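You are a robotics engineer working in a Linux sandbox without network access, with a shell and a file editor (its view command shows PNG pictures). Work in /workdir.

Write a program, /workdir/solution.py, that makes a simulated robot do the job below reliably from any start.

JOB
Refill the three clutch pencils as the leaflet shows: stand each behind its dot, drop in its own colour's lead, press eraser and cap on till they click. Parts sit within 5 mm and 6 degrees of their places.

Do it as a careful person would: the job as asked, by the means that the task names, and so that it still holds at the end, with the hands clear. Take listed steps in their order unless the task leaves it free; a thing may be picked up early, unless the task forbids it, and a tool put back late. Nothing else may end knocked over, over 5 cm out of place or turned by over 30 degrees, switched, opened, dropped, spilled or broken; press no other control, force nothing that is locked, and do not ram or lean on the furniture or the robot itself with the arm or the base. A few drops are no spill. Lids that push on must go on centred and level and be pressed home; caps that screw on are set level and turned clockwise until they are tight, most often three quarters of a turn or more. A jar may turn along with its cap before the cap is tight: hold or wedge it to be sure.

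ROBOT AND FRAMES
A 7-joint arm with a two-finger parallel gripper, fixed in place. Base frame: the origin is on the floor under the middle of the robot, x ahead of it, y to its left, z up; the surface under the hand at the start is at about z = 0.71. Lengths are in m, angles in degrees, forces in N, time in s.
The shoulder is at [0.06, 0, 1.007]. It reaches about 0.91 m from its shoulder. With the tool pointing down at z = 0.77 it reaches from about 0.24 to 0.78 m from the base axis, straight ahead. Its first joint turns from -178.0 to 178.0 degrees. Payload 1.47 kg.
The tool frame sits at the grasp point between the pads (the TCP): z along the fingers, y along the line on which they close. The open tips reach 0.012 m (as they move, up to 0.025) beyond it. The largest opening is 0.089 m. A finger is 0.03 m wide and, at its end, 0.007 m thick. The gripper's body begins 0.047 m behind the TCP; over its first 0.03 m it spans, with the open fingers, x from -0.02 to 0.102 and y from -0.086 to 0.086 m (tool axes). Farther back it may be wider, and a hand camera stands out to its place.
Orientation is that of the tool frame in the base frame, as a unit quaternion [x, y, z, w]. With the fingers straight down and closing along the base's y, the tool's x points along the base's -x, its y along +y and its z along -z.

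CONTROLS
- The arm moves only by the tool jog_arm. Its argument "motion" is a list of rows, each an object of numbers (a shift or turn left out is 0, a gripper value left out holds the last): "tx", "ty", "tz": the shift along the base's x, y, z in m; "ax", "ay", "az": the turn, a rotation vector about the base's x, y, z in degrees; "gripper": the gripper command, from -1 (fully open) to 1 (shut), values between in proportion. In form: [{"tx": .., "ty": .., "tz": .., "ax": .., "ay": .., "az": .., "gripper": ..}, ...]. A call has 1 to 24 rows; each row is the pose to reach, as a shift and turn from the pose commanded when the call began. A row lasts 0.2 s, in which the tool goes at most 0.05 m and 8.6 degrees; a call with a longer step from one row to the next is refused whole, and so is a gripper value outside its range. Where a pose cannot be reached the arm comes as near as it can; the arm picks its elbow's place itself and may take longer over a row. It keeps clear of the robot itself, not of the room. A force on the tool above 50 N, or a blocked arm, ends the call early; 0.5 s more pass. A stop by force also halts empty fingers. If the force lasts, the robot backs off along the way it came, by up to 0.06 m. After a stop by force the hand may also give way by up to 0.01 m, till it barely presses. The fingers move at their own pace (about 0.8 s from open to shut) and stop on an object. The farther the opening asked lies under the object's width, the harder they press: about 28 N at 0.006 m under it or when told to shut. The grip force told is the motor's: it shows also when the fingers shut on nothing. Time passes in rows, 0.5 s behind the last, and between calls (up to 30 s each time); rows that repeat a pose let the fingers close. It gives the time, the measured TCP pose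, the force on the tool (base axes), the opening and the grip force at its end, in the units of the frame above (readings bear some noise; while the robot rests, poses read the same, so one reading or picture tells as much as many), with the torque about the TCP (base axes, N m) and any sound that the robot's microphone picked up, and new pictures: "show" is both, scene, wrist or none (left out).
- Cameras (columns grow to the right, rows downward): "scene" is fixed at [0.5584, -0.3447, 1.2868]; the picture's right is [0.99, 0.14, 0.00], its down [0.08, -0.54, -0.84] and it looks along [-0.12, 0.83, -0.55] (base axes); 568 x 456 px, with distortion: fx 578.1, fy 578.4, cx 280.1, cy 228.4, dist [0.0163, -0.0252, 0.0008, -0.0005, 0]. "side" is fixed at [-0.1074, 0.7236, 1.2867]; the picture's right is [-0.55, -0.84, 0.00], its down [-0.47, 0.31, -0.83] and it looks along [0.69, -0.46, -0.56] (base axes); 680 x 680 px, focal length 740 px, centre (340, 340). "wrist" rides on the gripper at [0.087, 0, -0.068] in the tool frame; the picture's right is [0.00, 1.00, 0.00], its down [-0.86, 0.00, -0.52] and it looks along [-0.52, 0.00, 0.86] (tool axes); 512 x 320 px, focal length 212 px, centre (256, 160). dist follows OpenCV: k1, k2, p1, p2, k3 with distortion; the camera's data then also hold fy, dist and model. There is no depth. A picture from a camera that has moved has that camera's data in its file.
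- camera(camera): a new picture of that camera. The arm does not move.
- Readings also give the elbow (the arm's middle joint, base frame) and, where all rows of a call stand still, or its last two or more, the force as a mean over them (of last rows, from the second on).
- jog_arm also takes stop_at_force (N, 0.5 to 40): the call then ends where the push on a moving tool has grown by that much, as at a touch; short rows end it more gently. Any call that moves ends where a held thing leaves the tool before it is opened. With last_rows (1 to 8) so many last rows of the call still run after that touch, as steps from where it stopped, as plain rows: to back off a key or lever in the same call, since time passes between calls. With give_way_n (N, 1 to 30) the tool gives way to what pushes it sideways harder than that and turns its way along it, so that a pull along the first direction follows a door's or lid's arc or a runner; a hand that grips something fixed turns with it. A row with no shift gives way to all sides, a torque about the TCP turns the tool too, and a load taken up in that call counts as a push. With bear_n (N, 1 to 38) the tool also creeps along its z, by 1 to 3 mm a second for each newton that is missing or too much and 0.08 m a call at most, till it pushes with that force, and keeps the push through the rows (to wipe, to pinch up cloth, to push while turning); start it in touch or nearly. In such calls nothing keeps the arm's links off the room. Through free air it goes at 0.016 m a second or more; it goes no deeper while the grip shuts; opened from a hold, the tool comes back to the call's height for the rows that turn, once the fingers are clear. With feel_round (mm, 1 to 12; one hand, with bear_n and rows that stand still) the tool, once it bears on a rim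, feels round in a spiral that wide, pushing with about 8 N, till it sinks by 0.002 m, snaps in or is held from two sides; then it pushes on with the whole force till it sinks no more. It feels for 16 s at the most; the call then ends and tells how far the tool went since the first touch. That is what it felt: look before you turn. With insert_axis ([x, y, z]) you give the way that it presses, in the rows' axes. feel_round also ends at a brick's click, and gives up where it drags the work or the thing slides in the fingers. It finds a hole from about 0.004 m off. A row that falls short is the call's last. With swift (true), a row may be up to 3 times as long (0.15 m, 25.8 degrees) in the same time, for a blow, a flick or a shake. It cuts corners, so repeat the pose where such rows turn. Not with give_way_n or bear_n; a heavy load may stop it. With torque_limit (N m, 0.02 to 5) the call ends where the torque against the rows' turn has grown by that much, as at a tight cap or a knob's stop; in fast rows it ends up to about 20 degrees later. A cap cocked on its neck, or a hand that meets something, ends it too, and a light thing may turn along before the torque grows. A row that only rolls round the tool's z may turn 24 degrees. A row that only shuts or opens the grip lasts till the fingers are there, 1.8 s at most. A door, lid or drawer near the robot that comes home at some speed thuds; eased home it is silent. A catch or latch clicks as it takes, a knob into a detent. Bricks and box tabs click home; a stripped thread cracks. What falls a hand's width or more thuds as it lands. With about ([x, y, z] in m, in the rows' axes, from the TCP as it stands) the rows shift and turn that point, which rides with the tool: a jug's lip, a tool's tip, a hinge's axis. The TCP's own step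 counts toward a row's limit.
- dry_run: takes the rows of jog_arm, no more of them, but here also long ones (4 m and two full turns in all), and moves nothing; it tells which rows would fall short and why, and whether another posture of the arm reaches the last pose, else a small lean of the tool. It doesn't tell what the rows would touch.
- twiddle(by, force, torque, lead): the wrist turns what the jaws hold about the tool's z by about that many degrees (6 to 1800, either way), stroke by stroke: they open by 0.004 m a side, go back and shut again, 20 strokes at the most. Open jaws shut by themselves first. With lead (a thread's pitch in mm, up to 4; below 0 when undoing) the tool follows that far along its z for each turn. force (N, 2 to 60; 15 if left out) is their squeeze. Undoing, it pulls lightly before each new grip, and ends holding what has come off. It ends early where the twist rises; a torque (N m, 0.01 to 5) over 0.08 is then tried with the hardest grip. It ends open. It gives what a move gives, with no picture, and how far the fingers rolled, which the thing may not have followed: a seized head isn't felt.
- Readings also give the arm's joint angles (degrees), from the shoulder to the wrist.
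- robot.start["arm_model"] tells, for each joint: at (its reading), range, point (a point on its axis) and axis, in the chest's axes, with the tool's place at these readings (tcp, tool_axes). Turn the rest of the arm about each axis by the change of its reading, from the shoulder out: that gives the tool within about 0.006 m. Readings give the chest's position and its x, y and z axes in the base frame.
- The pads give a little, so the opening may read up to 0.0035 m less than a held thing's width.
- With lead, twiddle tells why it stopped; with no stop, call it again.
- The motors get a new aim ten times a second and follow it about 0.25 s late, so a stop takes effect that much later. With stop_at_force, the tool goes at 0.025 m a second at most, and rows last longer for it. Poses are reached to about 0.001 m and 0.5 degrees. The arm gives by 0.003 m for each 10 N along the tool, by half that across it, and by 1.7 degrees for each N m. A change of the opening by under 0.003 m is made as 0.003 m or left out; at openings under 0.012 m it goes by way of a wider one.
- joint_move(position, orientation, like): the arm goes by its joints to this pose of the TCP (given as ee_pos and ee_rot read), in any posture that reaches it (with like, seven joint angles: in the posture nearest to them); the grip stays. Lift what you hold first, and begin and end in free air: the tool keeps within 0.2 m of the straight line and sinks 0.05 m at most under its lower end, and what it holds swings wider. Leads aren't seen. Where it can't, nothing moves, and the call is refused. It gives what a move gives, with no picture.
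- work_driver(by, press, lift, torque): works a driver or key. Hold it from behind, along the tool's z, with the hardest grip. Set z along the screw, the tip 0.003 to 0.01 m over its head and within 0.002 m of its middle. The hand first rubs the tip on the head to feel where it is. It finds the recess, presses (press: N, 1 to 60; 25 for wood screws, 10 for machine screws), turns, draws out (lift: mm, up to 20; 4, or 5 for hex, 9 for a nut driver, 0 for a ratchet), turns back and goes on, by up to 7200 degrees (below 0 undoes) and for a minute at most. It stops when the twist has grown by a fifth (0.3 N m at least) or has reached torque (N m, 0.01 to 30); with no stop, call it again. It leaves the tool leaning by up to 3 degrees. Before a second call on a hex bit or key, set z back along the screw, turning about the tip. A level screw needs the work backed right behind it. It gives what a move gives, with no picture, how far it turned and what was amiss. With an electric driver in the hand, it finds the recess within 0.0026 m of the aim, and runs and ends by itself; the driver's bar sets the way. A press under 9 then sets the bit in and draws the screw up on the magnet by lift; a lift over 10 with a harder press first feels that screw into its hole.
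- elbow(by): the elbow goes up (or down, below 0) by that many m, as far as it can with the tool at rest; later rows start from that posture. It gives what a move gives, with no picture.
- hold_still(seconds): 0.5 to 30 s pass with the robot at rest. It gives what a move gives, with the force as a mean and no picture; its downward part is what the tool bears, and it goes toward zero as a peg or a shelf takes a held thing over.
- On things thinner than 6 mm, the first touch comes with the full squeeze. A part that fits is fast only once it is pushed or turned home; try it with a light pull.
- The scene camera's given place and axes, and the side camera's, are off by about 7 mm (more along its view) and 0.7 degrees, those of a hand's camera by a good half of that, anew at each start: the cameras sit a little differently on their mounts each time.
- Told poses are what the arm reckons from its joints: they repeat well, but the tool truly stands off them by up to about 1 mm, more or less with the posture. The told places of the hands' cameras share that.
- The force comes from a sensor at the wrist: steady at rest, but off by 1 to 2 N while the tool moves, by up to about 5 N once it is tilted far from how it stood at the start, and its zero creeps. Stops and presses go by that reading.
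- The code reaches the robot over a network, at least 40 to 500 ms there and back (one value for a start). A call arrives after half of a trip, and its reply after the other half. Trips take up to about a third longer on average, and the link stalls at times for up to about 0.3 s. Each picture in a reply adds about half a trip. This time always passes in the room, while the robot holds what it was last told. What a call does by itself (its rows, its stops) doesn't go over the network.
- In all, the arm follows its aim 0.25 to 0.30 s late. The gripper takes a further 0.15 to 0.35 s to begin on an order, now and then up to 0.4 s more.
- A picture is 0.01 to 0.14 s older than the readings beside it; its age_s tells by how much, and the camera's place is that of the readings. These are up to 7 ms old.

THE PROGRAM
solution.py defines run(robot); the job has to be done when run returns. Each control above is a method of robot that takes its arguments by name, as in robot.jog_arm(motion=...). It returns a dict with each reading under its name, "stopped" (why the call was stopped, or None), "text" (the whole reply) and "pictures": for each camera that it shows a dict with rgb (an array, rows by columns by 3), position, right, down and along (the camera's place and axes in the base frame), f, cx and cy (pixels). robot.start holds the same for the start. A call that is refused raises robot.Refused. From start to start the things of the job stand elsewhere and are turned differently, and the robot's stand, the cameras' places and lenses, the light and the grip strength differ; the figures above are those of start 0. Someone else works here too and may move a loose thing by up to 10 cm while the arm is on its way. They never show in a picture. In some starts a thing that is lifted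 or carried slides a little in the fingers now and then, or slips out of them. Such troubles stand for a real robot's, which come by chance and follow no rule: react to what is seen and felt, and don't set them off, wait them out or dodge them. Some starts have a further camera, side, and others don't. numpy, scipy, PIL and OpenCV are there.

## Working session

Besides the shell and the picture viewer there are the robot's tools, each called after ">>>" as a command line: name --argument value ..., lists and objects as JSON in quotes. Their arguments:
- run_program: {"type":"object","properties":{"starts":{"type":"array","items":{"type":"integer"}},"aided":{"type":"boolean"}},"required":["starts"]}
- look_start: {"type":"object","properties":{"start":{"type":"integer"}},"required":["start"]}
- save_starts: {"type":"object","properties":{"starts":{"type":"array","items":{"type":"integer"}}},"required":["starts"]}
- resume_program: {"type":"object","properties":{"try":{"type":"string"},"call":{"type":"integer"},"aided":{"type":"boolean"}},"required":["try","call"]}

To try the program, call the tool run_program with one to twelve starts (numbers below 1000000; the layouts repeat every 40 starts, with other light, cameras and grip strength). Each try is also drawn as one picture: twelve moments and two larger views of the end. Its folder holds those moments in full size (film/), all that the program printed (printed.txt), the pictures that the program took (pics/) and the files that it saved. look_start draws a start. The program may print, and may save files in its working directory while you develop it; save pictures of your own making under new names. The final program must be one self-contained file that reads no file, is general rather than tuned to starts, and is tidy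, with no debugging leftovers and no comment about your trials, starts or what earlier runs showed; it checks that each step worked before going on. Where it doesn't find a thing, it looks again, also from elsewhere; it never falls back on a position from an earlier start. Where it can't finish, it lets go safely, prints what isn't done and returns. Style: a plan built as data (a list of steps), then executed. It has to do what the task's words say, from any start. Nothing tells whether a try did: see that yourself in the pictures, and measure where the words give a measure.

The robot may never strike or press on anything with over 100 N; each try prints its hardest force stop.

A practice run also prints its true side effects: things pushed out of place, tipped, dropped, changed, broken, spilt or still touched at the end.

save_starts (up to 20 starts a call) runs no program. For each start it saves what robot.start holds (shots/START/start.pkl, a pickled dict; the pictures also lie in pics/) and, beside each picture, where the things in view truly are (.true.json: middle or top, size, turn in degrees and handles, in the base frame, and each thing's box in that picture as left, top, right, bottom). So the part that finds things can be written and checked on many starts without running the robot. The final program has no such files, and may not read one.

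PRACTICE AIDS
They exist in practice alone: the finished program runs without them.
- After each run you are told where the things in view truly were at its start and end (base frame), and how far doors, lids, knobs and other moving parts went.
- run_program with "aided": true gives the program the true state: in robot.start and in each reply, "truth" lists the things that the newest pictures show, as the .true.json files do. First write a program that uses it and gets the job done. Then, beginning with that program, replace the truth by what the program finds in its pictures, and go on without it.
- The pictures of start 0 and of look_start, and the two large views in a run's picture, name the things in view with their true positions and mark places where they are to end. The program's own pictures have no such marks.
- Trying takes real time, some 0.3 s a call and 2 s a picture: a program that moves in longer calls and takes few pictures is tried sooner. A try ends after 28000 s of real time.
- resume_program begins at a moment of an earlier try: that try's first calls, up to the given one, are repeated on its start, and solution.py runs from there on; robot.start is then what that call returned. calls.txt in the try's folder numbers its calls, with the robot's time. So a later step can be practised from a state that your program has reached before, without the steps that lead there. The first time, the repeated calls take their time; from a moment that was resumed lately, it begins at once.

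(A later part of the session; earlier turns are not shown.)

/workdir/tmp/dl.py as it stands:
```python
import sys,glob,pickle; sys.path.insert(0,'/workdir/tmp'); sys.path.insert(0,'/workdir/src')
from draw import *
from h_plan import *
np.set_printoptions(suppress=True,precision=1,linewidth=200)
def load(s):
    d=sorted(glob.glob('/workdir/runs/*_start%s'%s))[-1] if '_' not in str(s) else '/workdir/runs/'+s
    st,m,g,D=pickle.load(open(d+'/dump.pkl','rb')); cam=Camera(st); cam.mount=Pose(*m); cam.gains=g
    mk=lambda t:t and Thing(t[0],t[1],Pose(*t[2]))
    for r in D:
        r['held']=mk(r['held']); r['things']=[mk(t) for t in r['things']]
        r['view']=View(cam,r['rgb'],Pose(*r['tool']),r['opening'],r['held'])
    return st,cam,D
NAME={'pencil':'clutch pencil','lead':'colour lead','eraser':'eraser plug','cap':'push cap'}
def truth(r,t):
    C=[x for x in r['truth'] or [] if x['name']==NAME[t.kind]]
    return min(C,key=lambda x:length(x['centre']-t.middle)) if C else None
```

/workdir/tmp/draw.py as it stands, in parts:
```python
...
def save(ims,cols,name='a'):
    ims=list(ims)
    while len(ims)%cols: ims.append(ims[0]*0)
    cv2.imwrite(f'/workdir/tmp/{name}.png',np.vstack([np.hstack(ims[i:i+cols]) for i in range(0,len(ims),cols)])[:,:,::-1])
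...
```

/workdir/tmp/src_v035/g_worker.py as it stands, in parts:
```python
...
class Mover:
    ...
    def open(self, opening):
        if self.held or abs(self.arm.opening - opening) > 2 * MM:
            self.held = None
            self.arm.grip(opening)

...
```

```bash
cd /workdir && sed -n 1380,1979p solution.py
```

```text
        self.arm, self.camera, self.scene = Arm(robot), Camera(robot.start), Scene()
        self.planner = Planner(robot.start, self.camera, self.scene)
        self.held, self.last_seen = None, {}

    @property
    def load(self):
        """The held part, in the world."""
        return self.held.posed(self.arm.pose.carrying(self.held.pose))

    @property
    def cloud(self):
        return self.planner.cloud(self.arm.opening, self.held)

    def check_hold(self):
        if self.held and self.arm.opening < EMPTY:
            lost, self.held = self.load, None
            self.last_seen[lost.kind, lost.colour] = lost.middle
            raise Slipped(lost)

    def move(self, pose, step=0.03, stop_at_force=None):
        stopped = self.arm.move(pose, step, stop_at_force)
        self.check_hold()
        return stopped

    def open(self, opening):
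        if self.held or abs(self.arm.opening - opening) > 2 * MM:
            self.held = None
            self.arm.grip(opening)

    def rise(self):
        above = self.planner.above(self.arm.pose, self.cloud)
        if above.pos[2] > self.arm.pose.pos[2] + 0.04:
            self.move(self.arm.pose.shifted(UP * 0.03), 0.01)
        if above.pos[2] > self.arm.pose.pos[2] + 3 * MM:
            self.move(above)

    def give_up(self, station, why):
        self.planner.shunned.append(station.pose)
        raise Blocked(why)

    def swing(self, pose, posture):
        """One leg of a route; in short pieces where the robot finds no way for the whole of it."""
        if not self.arm.swing(pose, posture):
            postures = np.linspace(self.arm.joints, posture, 6)[1:]
            for piece, like in zip(self.planner.kinematics.forward(postures)[2][:-1] + [pose], postures):
                if not self.arm.swing(piece, like):
                    self.move(piece)
                self.check_hold()
        self.check_hold()

    def arrive(self, station, pose):
        miss = self.arm.pose.seeing(pose)
        if length(miss.pos) > 0.01 or length(turn_vector(miss.rot)) > 5:
            self.give_up(station, "the arm found no way there")

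    def travel(self, station):
        """Goes up, and over to the pose above the station."""
        self.rise()
        way = self.planner.route(self.arm.joints, station.posture, self.cloud)
        for posture in way:
            self.swing(station.above if posture is way[-1] else self.planner.kinematics.forward(posture)[2][0], posture)
        self.arrive(station, station.above)

    def go_low(self, line):
        """Follows the line low over the table as far as there is room; gives the poses that it has gone through."""
        way = self.planner.low_way(line, self.cloud)
        if way:
            self.move(way[0], 0.01)
            self.arm.follow(way[1:])
            self.check_hold()
        return way

    def carry(self, station):
        """Takes the held part to over the station, as far as possible by a low way."""
        line = self.planner.line_to(station, self.arm.pose, self.arm.joints)
        way = self.go_low(line)
        if len(way) == len(line):
            self.arrive(station, way[-1])
        else:
            self.travel(station)

    def lower(self, station, pose, step=0.03):
        """Goes through free air to a pose near the station."""
        if length(pose.pos - self.arm.pose.pos) > MM:
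            self.move(pose, step, 8)
        if length(pose.pos - self.arm.pose.pos) > 2.5 * MM:
            self.give_up(station, "the hand met something or fell short")

    def shoot(self):
        rgb = self.arm.picture()
        self.check_hold()
        return View(self.camera, rgb, self.arm.pose, self.arm.opening, self.held)

    def shoot_from(self, stations):
        """Pictures from those of the stations that the hand gets to."""
        views = []
        for station in filter(None, stations):
            try:
                self.travel(station)
                self.open(WIDE_OPEN)
                self.lower(station, station.pose)
                views.append(self.shoot())
            except Trouble:
                self.rise()
        return views

    def look(self, target, distance, angles, floor=0.02):
        """Pictures of the target from about those bearings (0 is from beyond it) and elevations."""
        outward = self.planner.outward(target)
        return self.shoot_from(self.planner.viewpoint(target, outward + side, height, distance, floor)
                               for side, height in angles)

    def look_round(self, target, turned=0):
        return self.look(np.r_[target[:2], self.scene.table + 0.03], 0.26,
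                         ((110 + turned, 60), (180 + turned, 80), (-110 + turned, 60)), 0.12)

    def sweep(self, bearings, reach=0.45):
        """Pictures from high above the table."""
        hub = np.r_[self.planner.kinematics.shoulder[:2], self.scene.table + 0.45]
        poses = [pose_with(self.camera.mount.pos, hub + heading(b) * reach, hand_axes(b, 40)) for b in bearings]
        return self.shoot_from(self.planner.station(pose, WIDE_OPEN)[1] for pose in poses)


# --------------------------------------------------------------------------- finding things

class Finder(Mover):
    """Keeps the scene up to date."""

    SWEEPS = ((45, 75, 15), (60, 30, 0, 90), (105, -15, -45))

    def __init__(self, robot):
        super().__init__(robot)
        self.undisturbed, self.parked = [], None

    def find_fixtures(self):
        """Finds the stand, the leaflet and the rack from above; gives the views."""
        views = []
        for bearings in self.SWEEPS:
            views += self.sweep(bearings)
            found = {kind: bool(views) and self.scene.find_fixture(kind, views)
                     for kind in ("stand", "leaflet", "rack")}
            if all(found.values()):
                break
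        if not (found["stand"] and found["rack"]):
            raise Trouble("the stand or the rack isn't to be seen")
        return views

    def survey(self):
        scene = self.scene
        scene.things = []
        sweeps, stand = self.find_fixtures(), scene.get("stand")
        close = self.look(stand.at(0.056), 0.2, ((180, 60), (110, 55), (40, 70), (0, 90), (-40, 70), (-110, 55)), 0.115)
        exact, miss = calibrate(self.camera, sweeps + close, stand)
        sweeps, close = ([View(self.camera, v.raw, v.tool, v.opening) for v in views] for views in (sweeps, close))
        stand.pose, scene.table = exact.pose, exact.pose.pos[2]
        if miss > 0.6 or not scene.read_dots(close or sweeps):
            raise Trouble("the stand's dots aren't clear")
        scene.find_fixture("leaflet", sweeps)
        views = sweeps + self.look_round(scene.get("rack").pose.pos)
        scene.find_fixture("rack", views)
        for colour in COLOURS:
            scene.find_loose("pencil", colour, views)
        scene.add_rest()
        for kind, colour in list(product(("lead", "cap"), COLOURS)) + [("eraser", None)]:
            scene.find_parts(kind, colour, views)
        scene.map_table(views)
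        self.undisturbed = [thing for thing in scene.things
                            if thing.kind in ("pencil", "lead") and thing.middle[2] > scene.table + 0.02]

    def search(self, kind, colour, effort):
        """Looks anew for a part: where it was last, then all over the table and from other sides."""
        places = [self.last_seen.get((kind, colour), self.scene.get("rack").pose.pos)]
        if effort:
            places += [thing.pose.pos for thing in self.scene.things if thing.kind in ("stand", "rack", "rest")]
        views = self.sweep(self.SWEEPS[min(effort, 2) - 1]) if effort else []
        for place in places:
            views += self.look_round(place, 45 * effort)
        if effort == 1 and views:
            self.scene.find_fixture("rack", views)
        self.scene.find_parts(kind, colour, views)

    def confirm(self, part):
        """Whether a part is there, by close pictures unless it is a long one that hasn't left its holder."""
        if part in self.undisturbed:
            return True
        along = bearing(part.axis) - self.planner.outward(part.middle) if part.lying else 0
        if part.kind == "cap" and part.lying:
            views = self.look(part.middle, 0.12, ((along, 42), (along + 180, 42)))
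        else:
            height = 70 if part.lying else 50
            views = self.look(part.middle, 0.12 + LENGTH[part.kind], ((along + 90, height), (along - 90, height)))
        return bool(views) and self.scene.examine(part, views, part.axis * (part is self.parked))

    def miss(self, part):
        self.last_seen[part.kind, part.colour] = part.middle
        self.scene.forget(part)

    def locate(self, kind, colour):
        """Yields the parts of the kind and colour that are there, searching ever more widely."""
        for effort in range(4):
            for part in self.scene.loose(kind, colour):
                if self.confirm(part):
                    yield part
                else:
                    self.miss(part)
            if effort < 3:
                self.search(kind, colour, effort)


# --------------------------------------------------------------------------- taking things and laying them down

def following(pose, old, new):
    """The hand's pose, shifted and turned about the vertical as the part has been."""
    height = (pose.to_world((0, 0, 0.02)) - old.pose.pos) @ old.axis
    spin = turn(UP, bearing(new.axis) - bearing(old.axis)) if old.lying else np.eye(3)
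    return Pose(new.at(height) + spin @ (pose.pos - old.at(height)), spin @ pose.rot)


def between_pads(held, opening):
    """The part as the closing fingers have set it: in the middle, and square to them."""
    size = LENGTH[held.kind]
    lengthwise = size < 0.04 and opening > (size + 2 * RADIUS[held.kind]) / 2
    axis = held.axis * ([0, 1, 0] if lengthwise else [1, 0, 1])
    height = size / 2 if lengthwise else np.clip(((0, 0, 0.02) - held.pose.pos) @ held.axis, 0, size)
    rot = shortest_turn(held.axis, axis) @ held.pose.rot
    return held.posed(pose_with((0, 0, height), held.at(height) * [1, 0, 1], rot))


class Handler(Finder):
    """Picks parts up, by way of a clear spot where they lie awkwardly."""

    def last_look(self, part, station):
        """Hovers over the part; gives the pose for taking it as it lies now, if the fingers have room there."""
        hover = station.pose.shifted(UP * 0.03)
        roomy = self.planner.room(hover, self.planner.cloud(0.04), [part]) > 0
        self.open(max(0.04 * roomy, station.opening))
        self.lower(station, hover)
        views, others = [self.shoot()], self.scene.without(part)
        if not views[0].sees(part.middle[None], views[0].depth(others))[0]:
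            return station.pose
        near, merit = match(part, views, others, NUDGED, (6, 4, 3, 2))
        if length(near.middle - part.middle) > 5 * MM or not (merit > 0.3 or shows_bare(near, views, others, 0.3)):
            self.miss(part)
            raise Trouble(f"{part} isn't where it was")
        pose, part.pose = following(station.pose, part, near), near.pose
        room = self.planner.room(pose, self.planner.cloud(station.opening), [part])
        return pose if room > -0.5 * MM else station.pose

    def pick(self, part, station):
        self.travel(station)
        pose = self.last_look(part, station)
        self.open(station.opening)
        self.lower(station, pose.shifted(UP * 0.016))
        self.lower(station, pose.shifted(UP * 0.004), 0.002)
        ground, tips = self.scene.ground(part.middle), pose.to_world(self.cloud)[:, 2].min()
        if tips < self.planner.lowest_grip(part) + 0.9 * MM:
            touched = self.move(pose.shifted(UP * (ground - tips - 2.7 * MM)), MM, 2.5)
            error = touched * (tips - ground + self.arm.pose.pos[2] - pose.pos[2])
            if error > 2 * MM:
                self.give_up(station, f"the fingers came down on something beside {part}")
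            part.pose = part.pose.shifted(UP * error)
        else:
            self.lower(station, pose, MM)
        self.arm.grip(0.0)
        if self.arm.opening < EMPTY:
            self.open(station.opening)
            self.miss(part)
            raise Trouble(f"the fingers missed {part}")
        self.held = between_pads(part.posed(self.arm.pose.seeing(part.pose)), self.arm.opening)
        self.scene.forget(part)

    def park(self):
        """Lays the held part down on bare table."""
        station = self.planner.parking(self.held, self.arm.opening, self.arm.pose.pos)
        if not station:
            raise Trouble(f"there is no room to lay {self.held} down")
        self.carry(station)
        self.move(station.pose.shifted(UP * 0.008), 0.005, 5)
        if not self.move(station.pose.shifted(UP * -0.006), MM, 2.5):
            self.give_up(station, "there is no table under the hand")
        self.parked = self.scene.laid_down(self.load)
        self.open(station.opening)
        self.scene.things.insert(0, self.parked)
        self.rise()

    def choose(self, kind, colour, seat, ignore):
        """A part that the fingers have room at, the station for taking it, and whether it can be set in as taken."""
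        for part in self.locate(kind, colour):
            fitting = not self.scene.balances(part) and self.planner.fitting_grasp(part, seat, ignore)
            station = fitting or self.planner.spare_grasp(part)
            if station:
                return part, station, bool(fitting)
        raise Missing(f"no {colour or 'further'} {kind} is to be seen where the fingers can take it")

    def fetch(self, kind, colour, seat, ignore):
        """Takes a part so that it can be set in at the seat."""
        for _ in range(3):
            part, station, fitting = self.choose(kind, colour, seat, ignore)
            self.pick(part, station)
            if fitting and abs(self.held.axis[1]) < 0.5:
                return
            self.park()
        raise Trouble(f"{part} can't be taken the right way round")


# --------------------------------------------------------------------------- putting the pencils together

@dataclass
class Joint:
    """How a part goes in: from what depth on it has entered, how deep it is taken, and how far off it still enters."""
    entered: float
    depth: float
    play: float


JOINTS = {"pencil": Joint(15 * MM, 44 * MM, 2.5 * MM), "lead": Joint(10 * MM, 38 * MM, 2 * MM),
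          "eraser": Joint(3.5 * MM, 6 * MM, 1.2 * MM), "cap": Joint(6 * MM, 24 * MM, 1.5 * MM)}
# Where to try for the opening, in steps of the play: toward the camera, which sees depth worst, and across.
TRIES = ((0, 0), (1, 0), (-1, 0), (0, 1), (0, -1), (2, 0), (-2, 0), (1.3, 1.3), (-1.3, -1.3), (1.3, -1.3), (-1.3, 1.3))
PRESSES = (5, 10, 17, 25, 33, 40)
# A held part's ends tell most about its pose; its width, a doubtful sign of its distance, counts in a second round.
HOLD_TRUSTS = ((0.003, 0.3), (1.0, 1.0))


class Fitter(Handler):
    """Brings parts into their places."""

    def __init__(self, robot):
        super().__init__(robot)
        self.pencils, self.target, self.stand_in_doubt = {}, None, False

    def mouth(self, kind, hole):
        """The middle of the opening that a part of the kind goes into; for a cap, of the eraser's top."""
        if kind == "pencil":
            return self.scene.on_stand(hole)
        return self.pencils[hole].top + UP * (kind == "cap") * (LENGTH["eraser"] - JOINTS["eraser"].depth)

    def seat(self, kind, hole):
        return self.mouth(kind, hole) - UP * JOINTS[kind].depth

    def stack(self, hole):
        """The parts that are already in or on the pencil's place."""
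        return [thing for thing in self.scene.fitted if length((thing.middle - self.scene.on_stand(hole))[:2]) < 0.02]

    def find_stand_again(self):
        """Sets the pose of the stand, and of all that is in it, by new pictures."""
        old = self.scene.get("stand")
        if not self.scene.find_fixture("stand", self.sweep(self.SWEEPS[0]) + self.look_round(old.pose.pos)):
            raise Trouble("the stand isn't to be seen")
        stand = self.scene.get("stand")
        stand.pose = fit(stand, self.look_round(stand.pose.pos, 45), [], ON_TABLE, (4, 3, 2))[0].pose
        for thing in self.scene.fitted:
            thing.pose = stand.pose.carrying(old.pose.seeing(thing.pose))
        self.stand_in_doubt = False

    def hovers(self, station, mouth):
        """A pose over the opening, two for pictures beside that, and whether these show the opening past the hand."""
        _, aside, ahead = station.pose.rot.T
        points, blank, blind = np.array([mouth, mouth - UP * 0.015]), np.zeros(self.camera.rays.shape), None
        for back, height in product((0, 0.03, 0.06, 0.1), (0.012, 0.02, 0.03, 0.045, 0.07)):
            over = station.pose.shifted(UP * (JOINTS[self.held.kind].depth + height))
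            sides = [over.shifted(way * 0.022 * aside - back * ahead) for way in (1, -1)]
            if all(self.planner.room(pose, self.cloud) > 2 * MM and self.planner.reaches(pose)
                   for pose in sides + [over]):
                views = [View(self.camera, blank, side, self.arm.opening, self.held) for side in sides]
                if all(view.sees(points, view.depth([])).all() for view in views):
                    return over, sides, True
                blind = blind or (over, sides, False)
        return blind or self.give_up(station, "the hand has no room over the opening")

    def settle_hold(self, views, trust):
        """Sets the pose of the held part, which may have slid between the pads, by the views."""
        held = Thing(self.held.kind, self.held.colour or "any", self.held.pose)
        pads = held.at(((0, 0, 0.02) - held.pose.pos) @ held.axis)
        frame = np.column_stack([np.cross((0, 1, 0), held.axis), (0, 1, 0), held.axis])
        near, share = fit(held, [view.from_tool() for view in views], [], Slack((0.7, 0.4, 2), (0.4, 2, 0), frame),
                          (12, 8, 5, 3, 2), pads, trust)
        if share > 0.3:
            self.held = self.held.posed(near.pose)

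    def aim(self, station, hole, trust):
        """Goes over the opening; sets the held part's pose and the target under it by pictures from either side."""
        self.target, views = self.mouth(self.held.kind, hole), []
        over, sides, shown = self.hovers(station, self.target)
        self.travel(station)
        for side in sides:
            self.lower(station, side)
            views.append(self.shoot())
        self.settle_hold(views, trust)
        if shown:
            base = self.scene.get("stand") if self.held.kind == "pencil" else self.pencils[hole]
            near, share = fit(base, views, self.scene.without(base), STANDING, pivot=base.at(0.022))
            shift = near.pose.to_world(base.pose.to_local(self.target)) - self.target
            if share < 0.2 or length(shift) > 6 * MM:
                self.stand_in_doubt = True
                raise Trouble(f"{base} isn't where it was")
            self.target = self.target + shift * (share > 0.45)
        self.lower(station, over)

    def depth(self):
        """How far the lower end of the held part is under the target."""
        return self.target[2] - self.load.pose.pos[2]

    def at_depth(self, depth):
        return self.arm.pose.shifted(UP * (self.depth() - depth))

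    def tap(self, station):
        """Feels for the opening with the lower end of the held part; tells whether that has gone in."""
        joint, side = JOINTS[self.held.kind], bearing(np.cross(station.pose.rot[:, 1], -UP))
        rot, clear, clicks = hand_axes(side, upright_lean(self.held)), 3 * MM + joint.play, self.arm.clicks
        for toward, aside in TRIES:
            spot = self.target + joint.play * (toward * heading(side) + aside * heading(side + 90))
            pose = pose_with(self.held.pose.pos, spot, rot)
            self.move(pose.shifted(UP * clear), 0.004, 4)
            self.move(pose.shifted(UP * -(joint.entered + 2 * MM)), MM, 2.5)
            if self.depth() > joint.entered or self.arm.clicks > clicks:
                return True
            clear = max(clear, 3 * MM - self.depth())
            self.move(self.at_depth(-clear), 0.004)
        return False

    def enter(self, hole):
        """Brings the lower end of the held part into its opening."""
        rounds = list(HOLD_TRUSTS)
        for _ in range(8):
            station = rounds and self.planner.setting(self.held, self.seat(self.held.kind, hole), self.stack(hole))[1]
            if not station:
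                break
            try:
                self.aim(station, hole, rounds[0])
            except Blocked:
                continue
            if self.tap(station):
                return
            self.planner.shunned.append(station.pose)
            rounds.pop(0)
        if not rounds:
            self.stand_in_doubt = True
            self.held = self.held.reversed() if self.held.kind == "cap" else self.held
        raise Trouble(f"{self.held} doesn't go in")

    def put_in(self, kind, colour, hole, finish):
        """Fetches a part, enters it, finishes the stroke and lets go.

        A part that slips out over its opening may have landed in it, and is left to the step's own check; a lead, which
        can't be seen in there, only if it had already entered.
        """
        if self.stand_in_doubt:
            self.find_stand_again()
        self.fetch(kind, colour, self.seat(kind, hole), self.stack(hole))
        try:
            self.go_low(self.planner.line_toward(self.scene.get("stand"), self.arm.pose))
            self.enter(hole)
            finish()
            part = self.load
        except Slipped as slip:
            part, off = slip.part, slip.part.pose.pos - self.mouth(kind, hole)
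            if length(off[:2]) > 0.012 or (kind == "lead" and off[2] > -MM):
                raise
            print(slip)
        self.open(2 * RADIUS[kind] + 12 * MM)
        return part

    def press(self, home, clicks):
        """Pushes ever harder toward the pose till there has been a further click, or nothing is under the hand."""
        for force in PRESSES:
            if self.arm.clicks > clicks or not self.move(home.shifted(UP * -(5 + 0.4 * force) * MM), MM, force):
                break

    def push_from_above(self, part, clicks):
        """Feels for the part's top with the shut fingertips, and presses on it."""
        poses = [(0.0, pose_with((0, 0, fingertip(0)), part.top, hand_axes(side, 0))) for side in range(0, 360, 15)]
        stack = [thing for thing in self.scene.things if thing.distance(part.top[None]) < 0.015]
        station = cheapest(poses, lambda pose: self.planner.station(pose, 0.0, None, stack))[1]
        if not station:
            raise Trouble("the fingers have no room to press")
        self.travel(station)
        self.open(0.0)
        if not self.move(station.pose.shifted(UP * -2 * MM), 1.5 * MM, 2.5):
            self.last_seen[part.kind, part.colour] = part.middle
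            raise Trouble(f"{part} isn't on the pencil")
        self.press(station.pose, clicks)

    def seen_in_place(self, part, views):
        """The part as the views show it about where it should stand, or None."""
        near, merit = match(part, views, self.scene.without(part), STANDING, pivot=part.at(0.022))
        return near if merit > 0.4 else None


class Worker(Fitter):
    """Does the steps of the plan."""

    def add(self, part):
        self.scene.things.append(part)
        self.scene.fitted.append(part)

    def look_at_top(self, part):
        return self.look(part.top, 0.17, ((130, 40), (-130, 40))) or self.look_round(part.top)

    def stand_pencil(self, kind, hole):
        def finish():
            self.move(self.at_depth(JOINTS[kind].depth - 4 * MM), 0.003, 5)
            self.move(self.arm.pose.shifted(UP * -0.008), MM, 3)

        self.put_in(kind, self.scene.dots[hole], hole, finish)
        pencil = Thing(kind, self.scene.dots[hole], Pose(self.seat(kind, hole), np.eye(3)))
        self.scene.things.append(pencil)
        views = self.look_at_top(pencil)
        self.scene.forget(pencil)
        self.pencils[hole] = self.seen_in_place(pencil, views)
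        if not self.pencils[hole]:
            raise Trouble(f"{pencil} doesn't stand in its hole")
        self.add(self.pencils[hole])

    def drop_lead(self, kind, hole):
        def finish():
            self.move(self.at_depth(JOINTS[kind].depth), 0.002, 3)

        lead = self.put_in(kind, self.scene.dots[hole], hole, finish)
        self.move(self.arm.pose.shifted(UP * 0.02), 0.01)
        left = likeness(lead, [self.shoot()], self.scene.things)
        if left > 0.5:
            raise Trouble(f"{lead} sticks out of its pencil")

    def press_on(self, kind, hole):
        colour, clicks = self.scene.dots[hole] if kind == "cap" else None, self.arm.clicks
        self.put_in(kind, colour, hole, lambda: self.press(self.at_depth(JOINTS[kind].depth), clicks))
        part = Thing(kind, colour, Pose(self.seat(kind, hole), np.eye(3)))
        if self.arm.clicks == clicks:
            self.push_from_above(part, clicks)
        if self.arm.clicks == clicks:
            raise Trouble(f"{part} doesn't click")
        self.add(part)

    def look_over(self):
        caps = [thing for thing in self.scene.fitted if thing.kind == "cap"]
        views = [view for cap in caps[:1] for view in self.look_at_top(cap)]
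        for cap in caps:
            if not self.seen_in_place(cap, views) and not self.seen_in_place(cap, self.look_at_top(cap)):
                raise Trouble(f"{cap} isn't to be seen on its pencil")

    def tidy_up(self):
        """Lays down what the hand holds, if need be right under it, and takes the hand clear."""
        for _ in range(4):
            try:
                if self.held:
                    self.park()
            except Trouble:
                continue
        if self.held:
            self.arm.move(self.arm.pose.shifted(UP * -0.3), 0.005, 3)
            self.last_seen[self.held.kind, self.held.colour] = self.load.middle
            self.open(self.arm.opening + 0.01)
        self.rise()


# --------------------------------------------------------------------------- the plan

@dataclass
class Step:
    text: str
    action: object
    kind: str = None
    hole: int = None


# The middle hole comes first, while the hand has room on both sides of it.
HOLES = {1: "middle", 0: "left", 2: "right"}
STAGES = (("stand the {} pencil behind its dot", Worker.stand_pencil, "pencil"),
          ("drop the lead into the {} pencil", Worker.drop_lead, "lead"),
          ("press an eraser into the {} pencil", Worker.press_on, "eraser"),
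          ("press the cap onto the {} pencil", Worker.press_on, "cap"))
PLAN = [Step("find the things", Worker.survey),
        *(Step(text.format(name), action, kind, hole) for text, action, kind in STAGES for hole, name in HOLES.items()),
        Step("look the pencils over", Worker.look_over)]
ATTEMPTS = 6


def attempt(worker, step):
    """Does a step, again if need be; tells whether it worked."""
    worker.planner.shunned = []
    for _ in range(ATTEMPTS):
        try:
            step.action(worker, *((step.kind, step.hole) if step.kind else ()))
            return True
        except Trouble as trouble:
            print(f"{step.text}: {trouble}")
            worker.tidy_up()
            if isinstance(trouble, Missing):
                break
    return False


def run(robot):
    worker, undone = Worker(robot), []
    for step in PLAN:
        if any(failed.hole in (None, step.hole) for failed in undone) or not attempt(worker, step):
            undone.append(step)
    worker.tidy_up()
    print("Not done: " + "; ".join(step.text for step in undone) if undone else "All three pencils are refilled.")
```

```bash
cd /workdir && awk 'NR>=480 && NR<=640' runs/035_start164/calls.txt | cut -c1-170; cat tmp/fl.py
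```

```text
480 1044.7 s jog_arm
481 1046.4 s jog_arm
482 1047.6 s jog_arm
483 1049.9 s jog_arm
484 1051.0 s jog_arm
485 1052.0 s jog_arm
486 1054.2 s jog_arm
487 1055.3 s jog_arm
488 1056.2 s jog_arm
489 1058.4 s jog_arm
490 1059.5 s jog_arm
491 1060.5 s jog_arm
492 1062.8 s jog_arm
493 1064.0 s jog_arm
494 1064.9 s jog_arm
495 1067.2 s jog_arm
496 1068.4 s jog_arm
497 1069.3 s jog_arm
498 1071.6 s jog_arm
499 1072.8 s jog_arm
500 1074.1 s jog_arm
501 1076.3 s jog_arm
502 1077.4 s jog_arm
503 1078.6 s jog_arm
504 1080.9 s jog_arm
505 1082.1 s jog_arm
506 1083.2 s jog_arm
507 1085.6 s jog_arm
508 1086.9 s jog_arm
509 1087.8 s jog_arm
510 1089.8 s jog_arm
511 1091.0 s jog_arm
512 1092.1 s jog_arm
513 1094.4 s jog_arm
514 1095.6 s jog_arm
515 1096.9 s jog_arm
516 1098.4 s joint_move
517 1100.2 s jog_arm
518 1101.1 s jog_arm
519 1103.7 s jog_arm
520 1104.6 s jog_arm
521 1106.3 s jog_arm
522 1107.4 s jog_arm
523 1109.7 s jog_arm
524 1110.8 s jog_arm
525 1111.7 s jog_arm
526 1113.9 s jog_arm
527 1115.1 s jog_arm
528 1116.0 s jog_arm
529 1118.3 s jog_arm
530 1119.4 s jog_arm
531 1120.3 s jog_arm
532 1122.6 s jog_arm
533 1123.7 s jog_arm
534 1124.7 s jog_arm
535 1126.8 s jog_arm
536 1127.9 s jog_arm
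537 1128.9 s jog_arm
538 1131.2 s jog_arm
539 1132.3 s jog_arm
540 1133.4 s jog_arm
541 1135.8 s jog_arm
542 1136.9 s jog_arm
543 1138.0 s jog_arm
544 1140.4 s jog_arm
545 1141.5 s jog_arm
546 1142.6 s jog_arm
547 1145.0 s jog_arm
548 1146.1 s jog_arm
549 1147.1 s jog_arm
550 1149.3 s jog_arm
551 1150.5 s jog_arm
552 1151.6 s jog_arm
553 1154.0 s jog_arm
554 1155.2 s jog_arm
555 1157.1 s jog_arm
556 1159.0 s joint_move
557 1160.9 s joint_move
558 1166.4 s jog_arm
559 1169.2 s jog_arm
560 1171.9 s jog_arm
561 1173.6 s jog_arm
562 1175.2 s jog_arm
563 1177.2 s jog_arm
564 1179.7 s joint_move
565 1181.5 s jog_arm
566 1182.5 s jog_arm
567 1184.0 s joint_move
568 1185.0 s jog_arm
569 1186.4 s joint_move
570 1187.7 s joint_move
571 1189.0 s joint_move
572 1190.4 s joint_move
573 1192.3 s jog_arm
574 1193.2 s jog_arm
575 1195.9 s joint_move
576 1196.8 s jog_arm
577 1197.8 s jog_arm
578 1198.9 s jog_arm
579 1204.7 s joint_move
580 1205.7 s jog_arm
581 1207.6 s joint_move
582 1208.5 s jog_arm
583 1209.5 s jog_arm
584 1211.3 s jog_arm
585 1217.2 s joint_move
586 1218.2 s jog_arm
587 1219.1 s jog_arm
588 1220.2 s jog_arm
589 1226.5 s joint_move
590 1227.4 s jog_arm
591 1229.7 s joint_move
592 1230.7 s jog_arm
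593 1231.6 s jog_arm
594 1232.8 s jog_arm
595 1237.0 s joint_move
596 1242.8 s jog_arm
597 1243.8 s jog_arm
598 1245.5 s jog_arm
599 1247.0 s jog_arm
600 1250.7 s joint_move
601 1256.5 s jog_arm
602 1257.5 s jog_arm
603 1259.4 s jog_arm
604 1261.1 s jog_arm
605 1265.7 s joint_move
606 1268.1 s jog_arm
607 1274.7 s jog_arm
608 1275.6 s jog_arm
609 1277.1 s jog_arm
610 1278.4 s jog_arm
611 1280.3 s jog_arm
612 1282.4 s jog_arm
613 1283.7 s jog_arm
614 1285.0 s jog_arm
615 1286.6 s jog_arm
616 1288.2 s jog_arm
617 1292.3 s joint_move
618 1294.2 s jog_arm
619 1295.2 s jog_arm
620 1297.9 s jog_arm
621 1298.8 s jog_arm
622 1300.8 s jog_arm
623 1306.5 s jog_arm
624 1312.0 s jog_arm
625 1312.9 s jog_arm
626 1314.5 s jog_arm
627 1317.5 s jog_arm
628 1318.9 s jog_arm
629 1320.6 s jog_arm
630 1322.3 s jog_arm
631 1326.2 s joint_move
632 1328.2 s jog_arm
633 1329.1 s jog_arm
634 1330.9 s joint_move
635 1331.9 s jog_arm
636 1333.5 s joint_move
637 1334.7 s joint_move
638 1336.6 s joint_move
639 1337.8 s joint_move
640 1339.6 s jog_arm
from dl import *
import json,os,re
from PIL import Image
def load_final(d):
    d='/workdir/runs/'+d
    st=pickle.load(open('/workdir/shots/0/start.pkl','rb'))
    j0=json.load(open(d+'/pics/000_wrist.json')); 
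    cam=Camera(st); cam.focal=j0['f']; cam.centre=np.array([j0['cx'],j0['cy']])-.5
    px=np.stack(np.meshgrid(*map(np.arange,cam.size)),-1); cam.rays=np.dstack([(px-cam.centre)/cam.focal,np.ones(px.shape[:2])])
    P=[]
    for f in sorted(glob.glob(d+'/pics/*_wrist.json'))[1:]:
        j=json.load(open(f)); R=Rotation.from_matrix(np.column_stack([j[k] for k in('right','down','along')])).as_matrix()
        rot=R@cam.told_mount.rot.T; tool=Pose(np.array(j['position'])-rot@cam.told_mount.pos,rot)
        P.append((int(os.path.basename(f)[:3]),np.array(Image.open(f[:-4]+'png').convert('RGB')),tool))
    class W(Finder):
        def __init__(s): s.camera=cam; s.scene=Scene(); s.planner=Planner(st,cam,s.scene); s.i=0; s.held=None; s.last_seen={}; s.parked=None
        def shoot_from(s,stations):
            out=[]
            for x in filter(None,stations): out.append(View(cam,P[s.i][1],P[s.i][2],WIDE_OPEN)); s.i+=1
            return out
    w=W(); w.survey()
    return w,P
if __name__=='__main__':
    w,P=load_final(sys.argv[1])
    for t in w.scene.things: print(t,t.middle*1000)
    for i,(n,_,tool) in enumerate(P):
        eye=tool.carrying(w.camera.mount); z=eye.rot[:,2]; 
        if n>int(sys.argv[2]): print(i,n,eye.pos*1000,'->',(eye.pos+z*(.715-eye.pos[2])/z[2])[:2]*1000)
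```

```bash
cd /workdir && ls runs/035_start164/pics | grep png | tr '\n' ' ' ; python3 - <<'E'
from PIL import Image, ImageDraw
import glob,os
fs=sorted(glob.glob('runs/035_start164/pics/*_wrist.png'))
sel=[f for f in fs if int(os.path.basename(f)[:3])>=440][:24]
W=Image.new('RGB',(4*512,6*320))
for i,f in enumerate(sel):
    im=Image.open(f).convert('RGB'); ImageDraw.Draw(im).text((4,4),os.path.basename(f),fill='yellow')
    W.paste(im,((i%4)*512,(i//4)*320))
W.save('tmp/m164.png')
print(len(fs),[os.path.basename(f)[:3] for f in sel])
E
```

```text
000_scene.png 000_side.png 000_wrist.png 002_wrist.png 005_wrist.png 007_wrist.png 011_wrist.png 018_wrist.png 023_wrist.png 028_wrist.png 033_wrist.png 038_wrist.png 043_wrist.png 047_wrist.png 050_wrist.png 057_wrist.png 072_wrist.png 075_wrist.png 092_wrist.png 095_wrist.png 100_wrist.png 114_wrist.png 116_wrist.png 129_wrist.png 132_wrist.png 137_wrist.png 151_wrist.png 153_wrist.png 169_wrist.png 171_wrist.png 176_wrist.png 189_wrist.png 191_wrist.png 199_wrist.png 203_wrist.png 216_wrist.png 219_wrist.png 226_wrist.png 231_wrist.png 243_wrist.png 246_wrist.png 253_wrist.png 258_wrist.png 263_wrist.png 270_wrist.png 282_wrist.png 284_wrist.png 294_wrist.png 300_wrist.png 306_wrist.png 319_wrist.png 321_wrist.png 339_wrist.png 344_wrist.png 350_wrist.png 354_wrist.png 358_wrist.png 362_wrist.png 368_wrist.png 374_wrist.png 392_wrist.png 398_wrist.png 404_wrist.png 417_wrist.png 419_wrist.png 429_wrist.png 434_wrist.png 441_wrist.png 453_wrist.png 455_wrist.png 468_wrist.png 473_wrist.png 479_wrist.png 492_wrist.png 494_wrist.png 506_wrist.png 512_wrist.png 518_wrist.png 531_wrist.png 533_wrist.png 572_wrist.png 574_wrist.png 622_wrist.png 624_wrist.png 632_wrist.png 635_wrist.png 638_wrist.png 641_wrist.png 645_wrist.png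 648_wrist.png 652_wrist.png 656_wrist.png 661_wrist.png 667_wrist.png 678_wrist.png 681_wrist.png 693_wrist.png 695_wrist.png 703_wrist.png 706_wrist.png 709_wrist.png 712_wrist.png 717_wrist.png 720_wrist.png 723_wrist.png 727_wrist.png 732_wrist.png 738_wrist.png 751_wrist.png 753_wrist.png 765_wrist.png 767_wrist.png 775_wrist.png 778_wrist.png 781_wrist.png 784_wrist.png 788_wrist.png 792_wrist.png 795_wrist.png 799_wrist.png 804_wrist.png 810_wrist.png 822_wrist.png 824_wrist.png 837_wrist.png 839_wrist.png 847_wrist.png 850_wrist.png 853_wrist.png 856_wrist.png 860_wrist.png 863_wrist.png 866_wrist.png 871_wrist.png 876_wrist.png 882_wrist.png 894_wrist.png 896_wrist.png 908_wrist.png 911_wrist.png 920_wrist.png 923_wrist.png 926_wrist.png 929_wrist.png 933_wrist.png 936_wrist.png 939_wrist.png 943_wrist.png 948_wrist.png 954_wrist.png 967_wrist.png 969_wrist.png 981_wrist.png 983_wrist.png 152 ['441', '453', '455', '468', '473', '479', '492', '494', '506', '512', '518', '531', '533', '572', '574', '622', '624', '632', '635', '638', '641', '645', '648', '652']
```

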